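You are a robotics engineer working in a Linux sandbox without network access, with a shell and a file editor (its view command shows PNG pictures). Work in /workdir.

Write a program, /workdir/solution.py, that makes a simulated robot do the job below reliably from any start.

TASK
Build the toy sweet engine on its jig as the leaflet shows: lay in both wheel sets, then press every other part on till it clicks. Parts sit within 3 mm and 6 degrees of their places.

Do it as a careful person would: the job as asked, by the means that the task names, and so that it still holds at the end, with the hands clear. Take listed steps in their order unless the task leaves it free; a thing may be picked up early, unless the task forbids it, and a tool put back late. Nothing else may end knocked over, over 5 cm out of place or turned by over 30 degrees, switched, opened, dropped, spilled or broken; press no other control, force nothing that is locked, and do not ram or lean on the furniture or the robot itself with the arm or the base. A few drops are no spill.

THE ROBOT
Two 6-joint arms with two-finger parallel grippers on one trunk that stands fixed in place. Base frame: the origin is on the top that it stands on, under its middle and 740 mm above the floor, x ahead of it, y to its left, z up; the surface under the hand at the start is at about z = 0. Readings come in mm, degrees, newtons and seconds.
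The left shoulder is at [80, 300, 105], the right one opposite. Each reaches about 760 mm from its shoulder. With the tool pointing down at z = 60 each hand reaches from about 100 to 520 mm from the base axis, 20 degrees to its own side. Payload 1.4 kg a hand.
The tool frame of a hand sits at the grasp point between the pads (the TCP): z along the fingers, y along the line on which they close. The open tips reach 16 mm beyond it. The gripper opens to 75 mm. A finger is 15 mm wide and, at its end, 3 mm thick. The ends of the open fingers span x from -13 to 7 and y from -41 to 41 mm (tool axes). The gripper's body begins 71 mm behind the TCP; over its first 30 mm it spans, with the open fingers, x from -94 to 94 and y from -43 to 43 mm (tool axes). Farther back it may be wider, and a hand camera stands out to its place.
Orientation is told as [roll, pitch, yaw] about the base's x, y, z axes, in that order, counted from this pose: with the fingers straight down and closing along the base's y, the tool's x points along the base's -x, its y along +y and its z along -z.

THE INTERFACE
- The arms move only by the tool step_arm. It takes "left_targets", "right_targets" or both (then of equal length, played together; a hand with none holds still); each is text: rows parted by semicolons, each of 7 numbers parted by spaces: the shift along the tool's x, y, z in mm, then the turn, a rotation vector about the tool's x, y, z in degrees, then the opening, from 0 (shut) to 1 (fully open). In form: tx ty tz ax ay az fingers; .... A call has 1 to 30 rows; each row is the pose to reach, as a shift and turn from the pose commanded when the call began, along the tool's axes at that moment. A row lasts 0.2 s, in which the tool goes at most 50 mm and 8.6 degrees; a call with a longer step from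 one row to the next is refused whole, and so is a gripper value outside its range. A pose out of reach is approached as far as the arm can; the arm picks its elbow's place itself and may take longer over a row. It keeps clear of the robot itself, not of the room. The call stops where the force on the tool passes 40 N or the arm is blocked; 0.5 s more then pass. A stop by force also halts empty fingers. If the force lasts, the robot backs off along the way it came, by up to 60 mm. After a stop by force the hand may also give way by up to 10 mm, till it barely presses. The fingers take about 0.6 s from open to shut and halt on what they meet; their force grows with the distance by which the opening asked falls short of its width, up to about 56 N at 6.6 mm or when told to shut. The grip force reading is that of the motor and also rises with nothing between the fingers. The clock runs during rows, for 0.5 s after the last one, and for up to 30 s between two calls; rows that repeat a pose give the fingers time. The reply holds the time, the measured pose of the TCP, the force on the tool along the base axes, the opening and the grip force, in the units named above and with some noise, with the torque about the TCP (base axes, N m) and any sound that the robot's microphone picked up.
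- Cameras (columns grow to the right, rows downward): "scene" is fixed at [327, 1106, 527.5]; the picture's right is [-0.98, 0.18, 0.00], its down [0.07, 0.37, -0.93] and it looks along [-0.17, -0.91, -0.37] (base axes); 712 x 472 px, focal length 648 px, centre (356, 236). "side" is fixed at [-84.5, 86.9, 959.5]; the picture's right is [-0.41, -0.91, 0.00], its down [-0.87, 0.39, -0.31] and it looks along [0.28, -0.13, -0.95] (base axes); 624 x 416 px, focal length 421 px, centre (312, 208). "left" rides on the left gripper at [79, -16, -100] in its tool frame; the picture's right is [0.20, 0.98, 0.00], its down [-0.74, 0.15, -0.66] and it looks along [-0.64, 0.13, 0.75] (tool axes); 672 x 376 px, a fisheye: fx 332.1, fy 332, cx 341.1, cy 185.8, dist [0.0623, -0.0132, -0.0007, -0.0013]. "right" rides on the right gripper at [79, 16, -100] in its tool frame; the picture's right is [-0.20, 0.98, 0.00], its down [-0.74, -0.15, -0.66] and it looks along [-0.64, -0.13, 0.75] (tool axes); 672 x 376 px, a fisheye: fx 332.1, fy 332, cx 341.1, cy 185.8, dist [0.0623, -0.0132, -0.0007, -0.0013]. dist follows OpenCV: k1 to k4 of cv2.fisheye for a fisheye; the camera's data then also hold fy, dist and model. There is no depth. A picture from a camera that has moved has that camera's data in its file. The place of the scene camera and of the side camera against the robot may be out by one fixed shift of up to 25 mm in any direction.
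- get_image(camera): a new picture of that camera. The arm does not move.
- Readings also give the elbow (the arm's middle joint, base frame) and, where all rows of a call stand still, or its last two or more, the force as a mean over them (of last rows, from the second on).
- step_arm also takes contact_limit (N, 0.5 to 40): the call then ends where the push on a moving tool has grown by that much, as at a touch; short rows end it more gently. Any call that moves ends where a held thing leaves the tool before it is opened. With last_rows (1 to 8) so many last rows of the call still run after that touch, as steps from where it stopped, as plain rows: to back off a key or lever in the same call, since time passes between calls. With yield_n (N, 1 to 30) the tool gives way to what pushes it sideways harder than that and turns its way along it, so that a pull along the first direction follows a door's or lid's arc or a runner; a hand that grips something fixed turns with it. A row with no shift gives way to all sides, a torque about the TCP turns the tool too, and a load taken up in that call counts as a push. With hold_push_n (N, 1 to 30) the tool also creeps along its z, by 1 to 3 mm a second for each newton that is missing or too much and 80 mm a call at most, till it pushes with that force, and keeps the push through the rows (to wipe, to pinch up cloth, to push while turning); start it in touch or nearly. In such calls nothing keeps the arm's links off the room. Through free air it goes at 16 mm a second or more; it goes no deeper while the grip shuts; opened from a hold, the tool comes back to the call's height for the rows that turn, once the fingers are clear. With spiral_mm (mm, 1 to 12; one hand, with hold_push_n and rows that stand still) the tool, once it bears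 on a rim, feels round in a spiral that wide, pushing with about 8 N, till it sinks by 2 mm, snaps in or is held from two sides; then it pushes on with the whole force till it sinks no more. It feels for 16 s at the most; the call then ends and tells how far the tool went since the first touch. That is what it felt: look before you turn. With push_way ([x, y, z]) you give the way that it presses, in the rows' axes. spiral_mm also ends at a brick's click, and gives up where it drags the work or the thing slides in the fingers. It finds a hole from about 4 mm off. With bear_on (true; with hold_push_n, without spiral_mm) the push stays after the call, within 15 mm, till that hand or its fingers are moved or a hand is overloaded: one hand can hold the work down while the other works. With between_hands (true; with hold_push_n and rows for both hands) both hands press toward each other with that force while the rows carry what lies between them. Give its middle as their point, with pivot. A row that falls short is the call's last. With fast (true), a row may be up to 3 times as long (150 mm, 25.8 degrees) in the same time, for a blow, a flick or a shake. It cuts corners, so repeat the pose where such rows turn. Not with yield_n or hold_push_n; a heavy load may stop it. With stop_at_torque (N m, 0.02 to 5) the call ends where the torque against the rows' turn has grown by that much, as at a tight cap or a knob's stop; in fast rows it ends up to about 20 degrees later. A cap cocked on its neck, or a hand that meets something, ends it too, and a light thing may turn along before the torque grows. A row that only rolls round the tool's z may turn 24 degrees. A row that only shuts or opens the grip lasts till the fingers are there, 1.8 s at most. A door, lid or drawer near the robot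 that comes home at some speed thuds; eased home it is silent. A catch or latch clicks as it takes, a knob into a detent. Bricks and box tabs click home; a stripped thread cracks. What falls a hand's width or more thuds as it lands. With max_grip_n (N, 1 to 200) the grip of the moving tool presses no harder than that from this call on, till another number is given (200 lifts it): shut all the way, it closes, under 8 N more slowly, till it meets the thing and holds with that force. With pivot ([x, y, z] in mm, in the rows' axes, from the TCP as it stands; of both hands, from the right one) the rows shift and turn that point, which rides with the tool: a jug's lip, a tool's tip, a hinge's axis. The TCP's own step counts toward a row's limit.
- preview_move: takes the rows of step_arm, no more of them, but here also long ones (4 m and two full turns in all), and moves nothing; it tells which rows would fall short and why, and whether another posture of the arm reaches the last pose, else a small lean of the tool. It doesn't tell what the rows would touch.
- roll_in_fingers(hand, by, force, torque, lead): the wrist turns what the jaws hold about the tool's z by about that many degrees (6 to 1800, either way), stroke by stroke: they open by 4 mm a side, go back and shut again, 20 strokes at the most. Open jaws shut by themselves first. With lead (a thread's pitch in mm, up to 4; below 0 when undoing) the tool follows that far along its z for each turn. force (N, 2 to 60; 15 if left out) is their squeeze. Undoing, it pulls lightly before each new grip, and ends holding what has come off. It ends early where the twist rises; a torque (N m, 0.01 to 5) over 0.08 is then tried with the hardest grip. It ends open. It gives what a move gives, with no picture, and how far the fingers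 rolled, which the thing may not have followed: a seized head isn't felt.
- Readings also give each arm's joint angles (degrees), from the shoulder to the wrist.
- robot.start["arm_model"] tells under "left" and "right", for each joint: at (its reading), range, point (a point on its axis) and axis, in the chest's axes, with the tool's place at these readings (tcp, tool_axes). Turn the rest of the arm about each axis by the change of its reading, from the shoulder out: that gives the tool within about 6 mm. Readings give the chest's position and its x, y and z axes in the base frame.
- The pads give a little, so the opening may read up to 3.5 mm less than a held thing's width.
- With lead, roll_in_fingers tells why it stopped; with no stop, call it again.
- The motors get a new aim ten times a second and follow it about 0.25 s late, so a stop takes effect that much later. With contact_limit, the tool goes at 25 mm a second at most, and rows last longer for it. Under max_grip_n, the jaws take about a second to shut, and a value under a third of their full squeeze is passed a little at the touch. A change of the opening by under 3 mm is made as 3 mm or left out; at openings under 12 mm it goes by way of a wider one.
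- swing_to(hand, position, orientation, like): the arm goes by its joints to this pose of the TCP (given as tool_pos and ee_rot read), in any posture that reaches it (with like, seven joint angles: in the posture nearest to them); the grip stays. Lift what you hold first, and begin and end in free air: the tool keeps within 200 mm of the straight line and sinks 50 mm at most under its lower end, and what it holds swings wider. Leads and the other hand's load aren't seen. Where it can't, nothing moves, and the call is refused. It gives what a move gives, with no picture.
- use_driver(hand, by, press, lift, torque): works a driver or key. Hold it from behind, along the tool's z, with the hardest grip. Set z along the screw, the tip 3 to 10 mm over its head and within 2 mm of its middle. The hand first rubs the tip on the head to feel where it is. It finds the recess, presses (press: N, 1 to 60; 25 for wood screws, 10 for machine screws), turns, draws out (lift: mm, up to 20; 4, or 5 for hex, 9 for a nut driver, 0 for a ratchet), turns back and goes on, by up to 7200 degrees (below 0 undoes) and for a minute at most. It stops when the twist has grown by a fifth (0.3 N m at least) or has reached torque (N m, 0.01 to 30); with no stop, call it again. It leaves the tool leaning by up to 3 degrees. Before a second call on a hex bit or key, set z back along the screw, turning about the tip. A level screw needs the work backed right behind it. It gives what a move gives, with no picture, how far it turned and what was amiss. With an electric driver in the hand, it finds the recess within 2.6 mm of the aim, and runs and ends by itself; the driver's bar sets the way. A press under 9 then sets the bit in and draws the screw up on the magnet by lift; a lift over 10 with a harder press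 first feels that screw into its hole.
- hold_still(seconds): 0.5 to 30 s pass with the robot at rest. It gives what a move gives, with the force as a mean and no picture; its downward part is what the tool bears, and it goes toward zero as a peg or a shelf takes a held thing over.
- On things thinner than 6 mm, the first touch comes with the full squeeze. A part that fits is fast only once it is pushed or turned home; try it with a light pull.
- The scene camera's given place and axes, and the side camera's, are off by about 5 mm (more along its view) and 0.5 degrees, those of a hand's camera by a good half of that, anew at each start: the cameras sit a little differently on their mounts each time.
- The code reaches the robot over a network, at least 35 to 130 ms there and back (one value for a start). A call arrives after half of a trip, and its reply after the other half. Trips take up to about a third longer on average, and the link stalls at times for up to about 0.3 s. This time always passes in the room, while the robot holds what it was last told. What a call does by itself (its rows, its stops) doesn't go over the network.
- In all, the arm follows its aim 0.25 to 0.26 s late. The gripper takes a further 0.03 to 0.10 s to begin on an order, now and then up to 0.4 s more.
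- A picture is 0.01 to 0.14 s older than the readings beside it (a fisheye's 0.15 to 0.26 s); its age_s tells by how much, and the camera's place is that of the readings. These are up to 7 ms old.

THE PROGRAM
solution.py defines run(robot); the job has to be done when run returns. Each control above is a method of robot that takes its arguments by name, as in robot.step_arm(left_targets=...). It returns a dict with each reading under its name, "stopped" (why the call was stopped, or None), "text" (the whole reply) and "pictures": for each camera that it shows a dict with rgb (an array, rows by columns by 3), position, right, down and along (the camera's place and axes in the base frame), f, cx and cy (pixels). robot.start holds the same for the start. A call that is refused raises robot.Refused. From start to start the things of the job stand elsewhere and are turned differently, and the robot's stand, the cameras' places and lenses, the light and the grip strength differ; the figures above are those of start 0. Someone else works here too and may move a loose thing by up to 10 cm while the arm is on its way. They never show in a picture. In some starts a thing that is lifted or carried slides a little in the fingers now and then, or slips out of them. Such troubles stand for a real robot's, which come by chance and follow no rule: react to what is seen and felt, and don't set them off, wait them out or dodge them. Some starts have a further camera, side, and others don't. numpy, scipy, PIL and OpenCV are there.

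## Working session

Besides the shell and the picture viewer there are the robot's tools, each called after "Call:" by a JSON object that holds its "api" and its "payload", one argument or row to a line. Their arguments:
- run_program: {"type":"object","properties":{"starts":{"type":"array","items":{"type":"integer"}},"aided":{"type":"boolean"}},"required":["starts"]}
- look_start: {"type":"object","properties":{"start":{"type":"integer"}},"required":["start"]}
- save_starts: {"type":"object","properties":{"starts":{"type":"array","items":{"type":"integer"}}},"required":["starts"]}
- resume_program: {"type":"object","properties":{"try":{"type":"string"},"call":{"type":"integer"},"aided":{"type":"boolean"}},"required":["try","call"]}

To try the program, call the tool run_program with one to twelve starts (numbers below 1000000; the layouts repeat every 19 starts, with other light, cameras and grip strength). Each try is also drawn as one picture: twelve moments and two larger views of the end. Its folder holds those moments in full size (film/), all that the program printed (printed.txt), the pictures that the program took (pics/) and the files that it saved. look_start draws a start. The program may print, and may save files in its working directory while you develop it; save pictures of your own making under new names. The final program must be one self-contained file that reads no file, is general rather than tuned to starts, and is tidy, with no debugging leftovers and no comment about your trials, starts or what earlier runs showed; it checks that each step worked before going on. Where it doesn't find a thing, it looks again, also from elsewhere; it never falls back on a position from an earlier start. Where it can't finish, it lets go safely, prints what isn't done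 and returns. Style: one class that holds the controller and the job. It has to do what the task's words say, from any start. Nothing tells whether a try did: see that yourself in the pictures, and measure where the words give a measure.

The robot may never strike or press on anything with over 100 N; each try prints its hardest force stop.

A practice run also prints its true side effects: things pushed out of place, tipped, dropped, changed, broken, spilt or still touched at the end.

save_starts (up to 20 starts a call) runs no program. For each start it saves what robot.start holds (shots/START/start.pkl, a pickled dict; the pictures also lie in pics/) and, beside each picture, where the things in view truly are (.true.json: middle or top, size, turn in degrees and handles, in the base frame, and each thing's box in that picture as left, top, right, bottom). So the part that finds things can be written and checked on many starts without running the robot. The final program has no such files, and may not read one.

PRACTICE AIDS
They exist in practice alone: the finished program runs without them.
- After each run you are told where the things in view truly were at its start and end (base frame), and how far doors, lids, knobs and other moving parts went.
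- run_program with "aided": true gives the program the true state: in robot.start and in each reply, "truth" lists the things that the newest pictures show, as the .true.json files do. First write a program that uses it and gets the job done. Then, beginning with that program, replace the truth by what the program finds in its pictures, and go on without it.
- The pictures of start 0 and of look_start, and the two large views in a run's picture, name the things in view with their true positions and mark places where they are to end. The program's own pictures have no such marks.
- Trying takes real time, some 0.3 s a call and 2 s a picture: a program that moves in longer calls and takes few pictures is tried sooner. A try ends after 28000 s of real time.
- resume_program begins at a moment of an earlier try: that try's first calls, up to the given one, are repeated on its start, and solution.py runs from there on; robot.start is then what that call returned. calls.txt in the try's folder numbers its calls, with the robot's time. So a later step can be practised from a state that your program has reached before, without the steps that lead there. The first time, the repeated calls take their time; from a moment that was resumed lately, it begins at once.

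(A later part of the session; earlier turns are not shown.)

```bash
cd /workdir && ls -la . src tmp runs | head -150 && wc -l src/*.py
```

```text
.:
total 252
drwxr-xr-x  8 agent agent  4096 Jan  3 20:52 .
drwxr-xr-x 22 root  root   4096 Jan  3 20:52 ..
-rw-r--r--  1 agent agent 87914 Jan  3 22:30 core.py
-rw-r--r--  1 agent agent  7636 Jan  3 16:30 geo.py
-rw-r--r--  1 agent agent  4743 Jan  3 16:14 lib0.py
-rwxr-xr-x  1 agent agent   156 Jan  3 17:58 mk.sh
-rw-r--r--  1 agent agent  5083 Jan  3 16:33 models.py
drwxr-xr-x  2 agent agent  4096 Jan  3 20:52 pics
drwxr-xr-x 20 agent agent  4096 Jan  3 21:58 runs
drwxr-xr-x 21 agent agent  4096 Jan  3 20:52 shots
-rw-r--r--  1 agent agent 96059 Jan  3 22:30 solution.py
drwxr-xr-x  2 agent agent  4096 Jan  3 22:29 src
drwxr-xr-x  3 agent agent  4096 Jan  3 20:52 start0
drwxr-xr-x  3 agent agent  4096 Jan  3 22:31 tmp

runs:
total 80
drwxr-xr-x 20 agent agent 4096 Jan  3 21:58 .
drwxr-xr-x  8 agent agent 4096 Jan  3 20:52 ..
drwxr-xr-x  2 agent agent 4096 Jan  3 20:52 002_start0
drwxr-xr-x  2 agent agent 4096 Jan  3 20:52 003_start9
drwxr-xr-x  2 agent agent 4096 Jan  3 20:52 004_start9
drwxr-xr-x  2 agent agent 4096 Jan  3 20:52 005_start10
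drwxr-xr-x  2 agent agent 4096 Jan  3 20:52 006_start9
drwxr-xr-x  2 agent agent 4096 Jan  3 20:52 007_start9
drwxr-xr-x  2 agent agent 4096 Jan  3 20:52 008_start9
drwxr-xr-x  4 agent agent 4096 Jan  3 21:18 009_start9
drwxr-xr-x  4 agent agent 4096 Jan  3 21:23 010_start9
drwxr-xr-x  4 agent agent 4096 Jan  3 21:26 011_start9
drwxr-xr-x  4 agent agent 4096 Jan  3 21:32 012_start9
drwxr-xr-x  4 agent agent 4096 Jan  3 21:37 013_start3
drwxr-xr-x  4 agent agent 4096 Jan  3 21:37 013_start9
drwxr-xr-x  4 agent agent 4096 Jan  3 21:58 014_start9
drwxr-xr-x  4 agent agent 4096 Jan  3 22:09 015_start0
drwxr-xr-x  4 agent agent 4096 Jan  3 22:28 015_start11
drwxr-xr-x  4 agent agent 4096 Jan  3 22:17 015_start3
drwxr-xr-x  4 agent agent 4096 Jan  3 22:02 015_start4

src:
total 120
drwxr-xr-x 2 agent agent  4096 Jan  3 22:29 .
drwxr-xr-x 8 agent agent  4096 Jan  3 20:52 ..
-rw-r--r-- 1 agent agent  7624 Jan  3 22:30 a_geometry.py
-rw-r--r-- 1 agent agent 10135 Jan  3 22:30 b_models.py
-rw-r--r-- 1 agent agent 15752 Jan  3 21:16 c_vision.py
-rw-r--r-- 1 agent agent  4786 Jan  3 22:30 d_space.py
-rw-r--r-- 1 agent agent  8059 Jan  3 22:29 dev.py
-rw-r--r-- 1 agent agent 18488 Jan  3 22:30 e_belief.py
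-rw-r--r-- 1 agent agent  8738 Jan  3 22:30 f_motion.py
-rw-r--r-- 1 agent agent  9395 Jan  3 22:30 g_plan.py
-rw-r--r-- 1 agent agent 12996 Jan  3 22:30 h_job.py

tmp:
total 5392
drwxr-xr-x 3 agent agent    4096 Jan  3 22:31 .
drwxr-xr-x 8 agent agent    4096 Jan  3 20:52 ..
-rw-r--r-- 1 agent agent    3576 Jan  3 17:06 D.pkl
-rw-r--r-- 1 agent agent   76936 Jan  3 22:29 a.png
-rw-r--r-- 1 agent agent   40084 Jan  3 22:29 b.png
-rw-r--r-- 1 agent agent    4128 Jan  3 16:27 ba.py
-rw-r--r-- 1 agent agent    4220 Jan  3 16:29 ba2.py
-rw-r--r-- 1 agent agent   75124 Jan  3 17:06 ba_small.pkl
-rw-r--r-- 1 agent agent 3357597 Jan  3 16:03 c.png
-rw-r--r-- 1 agent agent    7962 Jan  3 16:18 cams.pkl
-rw-r--r-- 1 agent agent    1185 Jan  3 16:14 crops.py
-rw-r--r-- 1 agent agent    5627 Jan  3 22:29 dv.py
-rw-r--r-- 1 agent agent     240 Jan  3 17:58 e1.py
-rw-r--r-- 1 agent agent    1699 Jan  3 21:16 e2.py
-rw-r--r-- 1 agent agent    2062 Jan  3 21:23 e3.py
-rw-r--r-- 1 agent agent    1445 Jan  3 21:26 e4.py
-rw-r--r-- 1 agent agent    1200 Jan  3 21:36 e5.py
-rw-r--r-- 1 agent agent     424 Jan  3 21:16 ed.py
-rw-r--r-- 1 agent agent  104753 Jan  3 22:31 ev.pkl
-rw-r--r-- 1 agent agent    1895 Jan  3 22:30 ev.py
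-rw-r--r-- 1 agent agent    2539 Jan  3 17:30 exp1.py
-rw-r--r-- 1 agent agent    2629 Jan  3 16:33 fing.py
-rw-r--r-- 1 agent agent     640 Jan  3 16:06 fitk.py
-rw-r--r-- 1 agent agent      86 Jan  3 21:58 full.py
-rw-r--r-- 1 agent agent     687 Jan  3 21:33 hist.py
-rw-r--r-- 1 agent agent    1482 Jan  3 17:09 kin.py
-rw-r--r-- 1 agent agent    2516 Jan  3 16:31 kin2.py
-rw-r--r-- 1 agent agent   48317 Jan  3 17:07 layouts.pkl
-rw-r--r-- 1 agent agent    1873 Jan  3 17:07 layouts.py
-rw-r--r-- 1 agent agent 1536775 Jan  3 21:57 m14.pkl
-rw-r--r-- 1 agent agent     797 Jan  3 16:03 mont.py
-rw-r--r-- 1 agent agent     894 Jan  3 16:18 ortho.py
-rw-r--r-- 1 agent agent    8828 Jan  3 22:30 p.py
-rw-r--r-- 1 agent agent   65558 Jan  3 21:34 play.pkl
-rw-r--r-- 1 agent agent     560 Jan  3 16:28 show.py
drwxr-xr-x 2 agent agent    4096 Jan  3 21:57 src_v1
-rw-r--r-- 1 agent agent     234 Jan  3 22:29 t.py
-rw-r--r-- 1 agent agent     644 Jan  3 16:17 t1.py
-rw-r--r-- 1 agent agent     458 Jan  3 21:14 t10.py
-rw-r--r-- 1 agent agent    1387 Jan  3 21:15 t11.py
-rw-r--r-- 1 agent agent     483 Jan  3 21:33 t12.py
-rw-r--r-- 1 agent agent     686 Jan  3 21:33 t13.py
-rw-r--r-- 1 agent agent    1115 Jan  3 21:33 t14.py
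-rw-r--r-- 1 agent agent    1627 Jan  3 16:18 t2.py
-rw-r--r-- 1 agent agent     643 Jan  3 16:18 t3.py
-rw-r--r-- 1 agent agent     973 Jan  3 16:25 t4.py
-rw-r--r-- 1 agent agent    1188 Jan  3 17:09 t5.py
-rw-r--r-- 1 agent agent     627 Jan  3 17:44 t6.py
-rw-r--r-- 1 agent agent    1151 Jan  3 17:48 t7.py
-rw-r--r-- 1 agent agent     886 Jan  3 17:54 t8.py
-rw-r--r-- 1 agent agent     897 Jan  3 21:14 t9.py
  173 src/a_geometry.py
  154 src/b_models.py
  271 src/c_vision.py
   94 src/d_space.py
  141 src/dev.py
  320 src/e_belief.py
  146 src/f_motion.py
  154 src/g_plan.py
  272 src/h_job.py
 1725 total
```

```bash
cd /workdir && cat src/a_*.py src/b_*.py
```

```text
"""Builds the toy sweet engine on its jig.

The hand cameras fit edge models of the parts to their pictures. One Kalman filter turns these fits into
the poses of the parts and into a calibration of both arms. A planner takes each part to its seat, by way
of the table where it has to be stood up, turned or passed to the other arm.

Units are mm, degrees and newtons. Poses are 4 x 4 matrices; the table is the plane z = 0.
"""
import copy
from contextlib import suppress
from types import SimpleNamespace as Record

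import cv2
import numpy as np
from numpy.linalg import inv, norm
from scipy.linalg import block_diag
from scipy.ndimage import binary_opening, label
from scipy.spatial import ConvexHull
from scipy.spatial.transform import Rotation


# ---------------------------------------------------------------- poses

def shift(x=0.0, y=0.0, z=0.0):
    x, y, z = np.broadcast_arrays(x, y, z)
    pose = np.zeros(x.shape + (4, 4)) + np.eye(4)
    pose[..., 0, 3], pose[..., 1, 3], pose[..., 2, 3] = x, y, z
    return pose


def turn(axis, degrees):
    angle, i, j = np.radians(degrees), ("xyz".index(axis) + 1) % 3, ("xyz".index(axis) + 2) % 3
    pose = np.zeros(np.shape(angle) + (4, 4)) + np.eye(4)
    pose[..., i, i] = pose[..., j, j] = np.cos(angle)
    pose[..., j, i], pose[..., i, j] = np.sin(angle), -np.sin(angle)
    return pose


def twist(step):
    """The pose made of a shift and a rotation vector."""
    step = np.asarray(step, float)
    pose = shift(step[..., 0], step[..., 1], step[..., 2])
    rotation = Rotation.from_rotvec(np.radians(step[..., 3:].reshape(-1, 3)))
    pose[..., :3, :3] = rotation.as_matrix().reshape(step.shape[:-1] + (3, 3))
    return pose


def untwist(pose):
    vector = Rotation.from_matrix(pose[..., :3, :3].reshape(-1, 3, 3)).as_rotvec(degrees=True)
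    return np.concatenate([pose[..., :3, 3], vector.reshape(pose.shape[:-2] + (3,))], -1)


def carry(pose, points):
    """Points as seen from outside the pose; many poses give one set of points each."""
    origin = pose[:3, 3] if pose.ndim == 2 else pose[..., None, :3, 3]
    return points @ np.swapaxes(pose[..., :3, :3], -1, -2) + origin


def lattice(*axes):
    return np.stack(np.meshgrid(*axes, indexing="ij"), -1).reshape(-1, len(axes)).astype(float)


# ---------------------------------------------------------------- the arms

HANDS = ("left", "right")
SIDE = {"left": 1, "right": -1}
OTHER = {"left": "right", "right": "left"}
PARKED = {hand: np.array([20.0 * SIDE[hand], -25, 85, 85, 0, 0]) for hand in HANDS}
UPPER_ARM, FOREARM, ELBOW_BEND, WRIST_DROP = 264.0, 252.24, 13.76, 74.0
DOWN = turn("y", 180)
GRIPPER = DOWN @ shift(44, 0, 166.3)
JOINT_LOW = np.array([-140, -60, 28, -88, -88, -118.0])
JOINT_HIGH = np.array([140, 110, 168, 88, 88, 118.0])
GAIN = np.array([1.4, 1.4, 1.4, 0.175, 0.175, 0.175])  # N m for each degree that a joint trails its command
FRICTION = np.array([0.45, 0.45, 0.45, 0.8, 0.8, 0.8])
PLAY = np.array([0.17, 1.5, 1.5, 1.5, 1.5, 2])  # half the travel over which a joint's play changes sides

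# What may be wrong with an arm's readings: six numbers each, as prior mean and spread.
ARM_ERRORS = {
    "offset": (np.zeros(6), [0.6, 0.6, 0.6, 2.5, 2.5, 2.5]),
    "flex": ([0, 0.05, 0.05, 0.9, 1.2, 0], [0.001, 0.05, 0.08, 0.5, 0.6, 0.3]),
    "play": ([0.17, 0, 0, 0.1, 0.1, 0.3], [0.06, 0.03, 0.03, 0.1, 0.1, 0.2]),
    "wander": (np.zeros(6), [0.06, 0.06, 0.06, 0.2, 0.2, 0.3]),
    "stand": ([0, 0, 0, 0, -0.3, 0], [5, 5, 5, 0.6, 0.6, 0.001]),
    "camera": (np.zeros(6), [3, 3, 4, 0.3, 0.3, 0.3]),
}


def shoulder(hand):
    return shift(60, 300 * SIDE[hand], 105)


def links(q):
    """Frames of the elbow, the two wrist pivots and the tool, seen from the shoulder."""
    elbow = turn("z", q[..., 0]) @ shift(20) @ turn("y", q[..., 1]) @ shift(z=UPPER_ARM)
    pitch = elbow @ turn("y", q[..., 2] - ELBOW_BEND) @ shift(z=FOREARM)
    roll = pitch @ turn("y", q[..., 3] + ELBOW_BEND - 180) @ shift(z=-WRIST_DROP)
    return elbow, pitch, roll, roll @ turn("x", -q[..., 4]) @ turn("z", -q[..., 5]) @ GRIPPER


def forward(q):
    return links(q)[-1]


def backward(tool):
    """Joint angles for a tool pose seen from the shoulder; out of reach gives a straight elbow."""
    wrist = tool @ inv(GRIPPER)
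    x, y, z = np.moveaxis(wrist[..., :3, 3], -1, 0)
    azimuth = np.arctan2(y, x)
    m = turn("z", -np.degrees(azimuth)) @ wrist
    pitch = np.arctan2(m[..., 0, 2], m[..., 2, 2])
    out, up = np.hypot(x, y) - 20 + WRIST_DROP * np.sin(pitch), z + WRIST_DROP * np.cos(pitch)
    bend = np.arccos(np.clip((out ** 2 + up ** 2 - UPPER_ARM ** 2 - FOREARM ** 2) / (2 * UPPER_ARM * FOREARM), -1, 1))
    lean = np.arctan2(out, up) - np.arctan2(FOREARM * np.sin(bend), UPPER_ARM + FOREARM * np.cos(bend))
    bend = bend + np.radians(ELBOW_BEND)
    return np.degrees(np.stack([azimuth, lean, bend, (pitch - lean - bend + 2 * np.pi) % (2 * np.pi) - np.pi,
                                np.arcsin(np.clip(m[..., 1, 2], -1, 1)), -np.arctan2(m[..., 1, 0], m[..., 1, 1])], -1))


def slack(q):
    """How far the joints are from their nearest limit."""
    return np.minimum(q - JOINT_LOW, JOINT_HIGH - q).min(-1)


def shoulder_step(q, depth):
    """The turn of the shoulder that lowers the tool by so much."""
    return np.degrees(depth / (norm(forward(q)[..., :2, 3], axis=-1) - 20))[..., None] * np.eye(6)[1]


def softness(q):
    """How many mm the tool gives way for each newton that pushes it up."""
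    heights = forward(q + 0.01 * np.eye(7, 6, -1))[:, 2, 3]
    return np.degrees((((heights[1:] - heights[0]) / 0.01) ** 2 / GAIN).sum()) / 1000


def raised(q, height, inward=0.0):
    """The posture with the tool higher up; it keeps its orientation as far as the wrist allows."""
    tool = forward(q)
    back = -inward * tool[..., :2, 3] / norm(tool[..., :2, 3], axis=-1, keepdims=True)
    upright = backward(shift(back[..., 0], back[..., 1], height) @ tool)
    upright[..., 2] = np.maximum(upright[..., 2], np.minimum(q[..., 2], JOINT_LOW[2] + 2))
    swung = q - shoulder_step(q, height)
    share = np.clip((np.maximum(q[..., 3], 84) - q[..., 3]) / np.maximum(upright[..., 3] - q[..., 3], 1e-6), 0, 1)
    share = np.where(upright[..., 3] <= 84, 1, share)
    return swung + share[..., None] * (upright - swung)


def gravity_torque(q):
    elbow, pitch, roll, tool = links(q + 0.01 * np.eye(7, 6, -1))
    heights = [frame[:, 2, 3] for frame in (elbow, pitch, roll, tool @ shift(-35, 0, -85))]
    energy = np.array([1.2, 0.72, 0.62, 0.75]) @ heights * 9.81e-3
    return (energy[0] - energy[1:]) / np.radians(0.01)


def drag_terms(q, way):
    """What a joint's trailing is made of: plain friction, friction under load, sag and a constant."""
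    load = gravity_torque(q) / GAIN
    return np.stack(np.broadcast_arrays(way, way * np.abs(load), load, 1), -1)


def hand_points(gap):
    """Points on the fingers, and points on the rest of the hand, in the tool frame."""
    levels = [(16, -4.5, 0, 3), (11, -9.5, 0, 3.8), (6, -14, 0, 4.6), (-2, -21, 0.3, 6), (-11, -29.5, 0.7, 7.6),
              (-23, -40, 1.4, 12.5), (-35, -50, 2.1, 17.5)]
    fingers = [(x, side * (gap / 2 + y), z) for z, back, inner, outer in levels for side in (-1, 1)
               for x in np.linspace(back, 6.4, 3) for y in (inner, outer)]
    rail = lattice([-62, -28, 7], [-gap / 2 - 23, 0, gap / 2 + 23], [-50])
    body = lattice([-94, -45, 10], [-50, -17, 17, 50], [-66, -95])
    camera = lattice([50, 94], [-40, 0, 40], [-80, -115])
    motors = lattice([-90, 2], [-45, 45], [-140, -190])
    return np.array(fingers), np.vstack([rail, body, camera, motors])


# ---------------------------------------------------------------- the parts

TABLE, GREY, BLACK, RED, ORANGE, YELLOW, GREEN, BLUE, WHITE, SWEETS, RED_HOLE, ORANGE_HOLE, GREEN_HOLE, BLUE_HOLE = range(14)
TINTS = np.array([[150, 140, 118], [130, 130, 128], [38, 38, 38], [135, 38, 33], [170, 95, 38], [165, 142, 35],
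                  [38, 95, 48], [35, 68, 125], [170, 180, 180], [90, 75, 75], [40, 8, 8], [55, 22, 8], [12, 32, 15],
                  [8, 18, 40]], np.float32)
BOTH = (-1, 1)


def box(colour, xs, ys, zs):
    return colour, lattice(xs, ys, zs)


def prism(colour, axis, ends, profile):
    return colour, np.array([np.insert(np.array(p, float), "xyz".index(axis), e) for p in profile for e in ends])


def lathe(colour, axis, centre, profile, sides=24):
    angles = np.arange(sides) * 2 * np.pi / sides
    ring = np.c_[np.cos(angles), np.sin(angles)] * 2 / (1 + np.cos(np.pi / sides))
    return colour, np.vstack([np.insert(centre + radius * ring, "xyz".index(axis), at, axis=1) for at, radius in profile])


def disc(colour, axis, centre, radius, ends, sides=16):
    return lathe(colour, axis, centre, [(end, radius) for end in ends], sides)


def peg(colour, centre, radius, foot):
    return lathe(colour, "z", centre, [(foot, radius), (foot + 5.3, radius), (foot + 5.9, radius - 0.6)], 16)


def hole(colour, centre, radius, z):
    return disc(colour, "z", centre, radius, (z - 0.03, z + 0.03))


def shape(*solids, lowest=-np.inf, axis=(0, 0, 0)):
    """A model made of coloured convex solids: its faces for ray casting and samples along its edges.
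    A round thing has an axis, about which no picture shows it turning."""
    planes, rows = [], []
    for number, (_, corners) in enumerate(solids):
        hull = ConvexHull(corners)
        faces = hull.equations
        planes.append(faces[np.unique(faces.round(4), axis=0, return_index=True)[1]])
        for i, neighbours in enumerate(hull.neighbors):
            for opposite, j in enumerate(neighbours):
                a, b = corners[np.delete(hull.simplices[i], opposite)]
                length, flatness = norm(b - a), faces[i, :3] @ faces[j, :3]
                count = max(1, round(length / 1.5))
                if j > i and flatness < 0.9999 and length > 0.3:
                    rows += [[*(a + share * (b - a)), *((b - a) / count), *faces[i, :3], *faces[j, :3], flatness, number]
                             for share in (np.arange(count) + 0.5) / count]
    rows, colours = np.array(rows), np.array([colour for colour, _ in solids])
    owner = rows[:, 13].astype(int)
    buried = np.array([(rows[:, :3] @ p[:, :3].T + p[:, 3]).max(1) < 0.01 for p in planes]).T
    buried[np.arange(len(rows)), owner] = False
    rows = rows[~(buried & (colours == colours[owner, None])).any(1) & (rows[:, 2] > lowest)]
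    corners = np.vstack([c for _, c in solids])
    corners = corners[ConvexHull(corners).vertices]
    middles = np.array([(c.min(0) + c.max(0)) / 2 for _, c in solids])
    centre = (corners.min(0) + corners.max(0)) / 2
    return Record(solids=[c for _, c in solids], planes=planes, colours=colours, middles=middles,
                  radii=np.array([norm(c - m, axis=1).max() for (_, c), m in zip(solids, middles)]),
                  points=rows[:, :3], spans=rows[:, 3:6], normals=(rows[:, 6:9], rows[:, 9:12]), sharp=rows[:, 12] < 0.88,
                  corners=corners, centre=centre, radius=norm(corners - centre, axis=1).max(), axis=np.array(axis))


def slot_wall(x, side):
    return [(x + side * 3.25, 18), (x + side * 3.25, 26), (x + side * 5.15, 28)]


def window(side, half):
    outline = [(0.86, 25.1), (8.6, 25.1), (10.6, 26.1), (11.6, 28.1), (11.6, 37.7), (10.6, 39.7), (8.6, 40.7), (0.86, 40.7)]
    return prism(WHITE, "y", (side * 15.87, side * 15.93), [(half * x, z) for x, z in outline])


def finger(side):
    levels = [(16.16, -4.45, 6.29, -0.1, 2.89), (6.7, -13.68, 6.45, -0.1, 4.47), (-11.16, -29.53, 6.54, 0.71, 7.57),
              (-48, -62.05, 6.64, 2.93, 22.8)]
    rings = [lattice((back, front), (side * inner, side * outer), [z]) for z, back, front, inner, outer in levels]
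    return shape((BLACK, np.vstack(rings[:3])), (BLACK, np.vstack(rings[2:])), lowest=-44)


FINGERS = {side: finger(side) for side in BOTH}
RAIL = shape(box(BLACK, (-60, 10), (-65, 65), (-90, -48)))

# Every part's x points to the rear of the finished engine, and its z up from its underside.
JIG = shape(box(GREY, (-104.6, 99.6), (-44.7, 44.7), (0, 5)), box(GREY, (-80.6, 66.3), (-11, 11), (5, 14)),
            *[box(GREY, (-17.75, 17.75), (s * 15.9, s * 20.6), (5, 20.3)) for s in BOTH],
            *[box(GREY, xs, (-11.8, 11.8), (5, 18.3)) for xs in ((66.3, 73.5), (-87.8, -80.6))])
CHASSIS = shape(box(BLACK, (-66, 66), (-15, 15), (14, 19)),
                prism(BLACK, "y", (-15, 15), slot_wall(-40, 1) + slot_wall(40, -1)),
                *[prism(BLACK, "y", (-15, 15), slot_wall(s * 40, s) + [(s * 66, 18), (s * 66, 28)]) for s in BOTH],
                peg(BLACK, (-18, 0), 4, 28), peg(BLACK, (18, 0), 2.8, 28),
                prism(YELLOW, "y", (-15, 15), [(-66, 14), (-66, 27.3), (-66.2, 27.3), (-80.2, 16.5), (-80.2, 14)]))
WHEELS = shape(disc(BLACK, "y", (0, 0), 2.5, (-18.5, 18.5)),
               *[disc(colour, "y", (0, 0), radius, (s * inner, s * outer), sides) for s in BOTH for colour, radius, inner, outer, sides
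                 in ((BLUE, 14, 18.5, 23.55, 32), (YELLOW, 6, 23.55, 24.5, 16), (BLACK, 5, 16.2, 18.5, 16))], axis=(0, 1, 0))
DECK = shape(box(RED, (-67.9, 67.9), (-17, 17), (0, 8.9)), hole(RED_HOLE, (-18, 0), 4.5, 8.9), hole(RED_HOLE, (18, 0), 3.3, 8.9),
             peg(RED, (-52, 0), 4, 8.9), *[peg(RED, at, 2.75, 8.9) for at in ((-6, 0), (25, 9), (25, -9), (56, 7), (56, -7))])
BOILER = shape(box(GREEN, (-34.2, 33.85), (-10.75, 10.75), (0, 8.1)), box(GREEN, (-33, 32.65), (-7, 7), (34.8, 38.8)),
               disc(GREEN, "x", (0, 21.9), 14.9, (28.8, 33.85), 32), disc(BLACK, "x", (0, 21.9), 14.9, (-34.2, -27), 32),
               disc(SWEETS, "x", (0, 21.9), 14.4, (-27, 28.8), 32), disc(YELLOW, "x", (0, 21.9), 4.6, (-36.2, -34.2)),
               peg(GREEN, (-22.2, 0), 3.45, 38.8), peg(GREEN, (9.9, 0), 2.75, 38.8),
               hole(GREEN_HOLE, (-22.2, 0), 4.5, 0), hole(GREEN_HOLE, (23.8, 0), 3.3, 0))
CAB = shape(box(BLUE, (-17.8, 17.8), (-15.9, 15.9), (0, 45.8)), *[peg(BLUE, (0, s * 10.4), 2.75, 45.9) for s in BOTH],
            *[hole(BLUE_HOLE, (0, s * 9), 3.3, 0) for s in BOTH], *[window(s, half) for s in BOTH for half in BOTH],
            *[box(YELLOW, (-13.6, 13.6), (s * 15.87, s * 15.93), (15.65, 17.85)) for s in BOTH])
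BUNKER = shape(box(ORANGE, (-10.4, 10.4), (-15.9, 15.9), (0, 22.6)), *[hole(ORANGE_HOLE, (0, s * 7), 3.3, 0) for s in BOTH],
               *[lathe(BLACK, "z", at, [(22.6, 4), (24.7, 3), (26.15, 1)], 12) for at in lattice((-4.7, 4.7), (-9.2, 0, 9.2))])
ROOF = shape(prism(RED, "x", (-21.45, 21.45), [(s * y, z) for s in BOTH for y, z in ((18.95, 0), (18.95, 7.85), (14.1, 12.95))]))
CHIMNEY = shape(disc(BLACK, "z", (0, 0), 6.85, (0, 17.2), 24),
                lathe(BLACK, "z", (0, 0), [(17.2, 6.85), (24.8, 10.5), (26.8, 10.5)]), axis=(0, 0, 1))
DOME = shape(lathe(YELLOW, "z", (0, 0), [(0, 7.5)] + [(11.7 + 7.35 * np.sin(a), 7.5 * np.cos(a)) for a in np.radians(range(0, 90, 20))]),
             hole(ORANGE_HOLE, (0, 0), 3.3, 0), axis=(0, 0, 1))


def part(model, colour, order, base, seat, tilts, grips, spare_grips=()):
    """A kind of part. order: its symmetry about z. tilts: how it may rest on the table besides upright.
    grips: closing axis, width, the point between the pads, and how far the tips pass that point.
    Spare grips only serve to move it about the table."""
    faces = []
    for axis, angle in [("x", 0)] + tilts:
        tilted = turn(axis, angle) @ shift(*-model.centre)
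        faces.append(shift(z=-carry(tilted, model.corners)[:, 2].min()) @ tilted)
    coloured = np.vstack([corners for corners, own in zip(model.solids, model.colours) if own == colour])
    key = (coloured.min(0) + coloured.max(0)) / 2
    return Record(shape=model, colour=colour, key=key, key_radius=norm(coloured - key, axis=1).max(), order=order,
                  base=base, seat=seat, faces=faces, grips=[*grips, *spare_grips], seating_grips=len(grips))


# In the leaflet's order; each seat is a pose in the frame of what the part goes on.
WHEEL_GRIPS = [("y", 49, (0, 0, 0), 6)], [("x", 28, (0, 21, 0), 6)]
PARTS = {
    "front wheels": part(WHEELS, BLUE, 2, "chassis", shift(-40, 0, 21.5), [], *WHEEL_GRIPS),
    "rear wheels": part(WHEELS, BLUE, 2, "chassis", shift(40, 0, 21.5), [], *WHEEL_GRIPS),
    "deck": part(DECK, RED, 1, "chassis", shift(0, 0, 28), [],
                 [("y", 34, (0, 0, 4.5), 2.5)], [("y", 34, (s * 40, 0, 4.5), 2.5) for s in BOTH]),
    "boiler": part(BOILER, GREEN, 1, "deck", shift(-29.8, 0, 9), [("x", a) for a in (80, -80, 101, -101)],
                   [("y", 29, (0, 0, 22), 7)], [("x", 70, (-1.2, 0, 22), 8), ("z", 39, (-6, 0, 19.4), 7)]),
    "cab": part(CAB, BLUE, 2, "deck", shift(25, 0, 9), [("x", 90), ("y", 90)],
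                [("y", 32, (0, 0, 35), 8), ("x", 36, (0, 0, 23), 8)], [("z", 52, (0, 10.4, 25.9), 8)]),
    "bunker": part(BUNKER, ORANGE, 2, "deck", shift(56, 0, 9), [("y", 90), ("x", 90), ("x", 180)],
                   [("y", 32, (0, 0, 13), 4.5)], [("x", 21, (0, 0, 12), 5), ("z", 26, (0, 0, 13.1), 6)]),
    "roof": part(ROOF, RED, 2, "cab", shift(0, 0, 46), [("y", 90), ("x", 180)],
                 [("y", 38, (0, 0, 4.5), 2.5), ("x", 43, (0, 0, 5), 3)]),
    "chimney": part(CHIMNEY, BLACK, 24, "boiler", shift(-22.2, 0, 39), [("x", 81.6), ("x", 180)],
                    [("x", 21, (0, 0, 25), 4.5)], [("x", 14, (0, 0, 8), 3), ("z", 27, (0, 0, 13.4), 2)]),
    "dome": part(DOME, YELLOW, 24, "boiler", shift(9.9, 0, 39), [("x", 90)],
                 [("x", 15, (0, 0, 7), 3)], [("z", 19, (0, 0, 9.5), 4)]),
}
KINDS = {"jig": part(shape(*zip([*JIG.colours, *CHASSIS.colours], JIG.solids + CHASSIS.solids)), YELLOW, 1, None, None, [], []), **PARTS}
SHAPES = {"chassis": CHASSIS, "jig": JIG, **{name: kind.shape for name, kind in PARTS.items()}}
```

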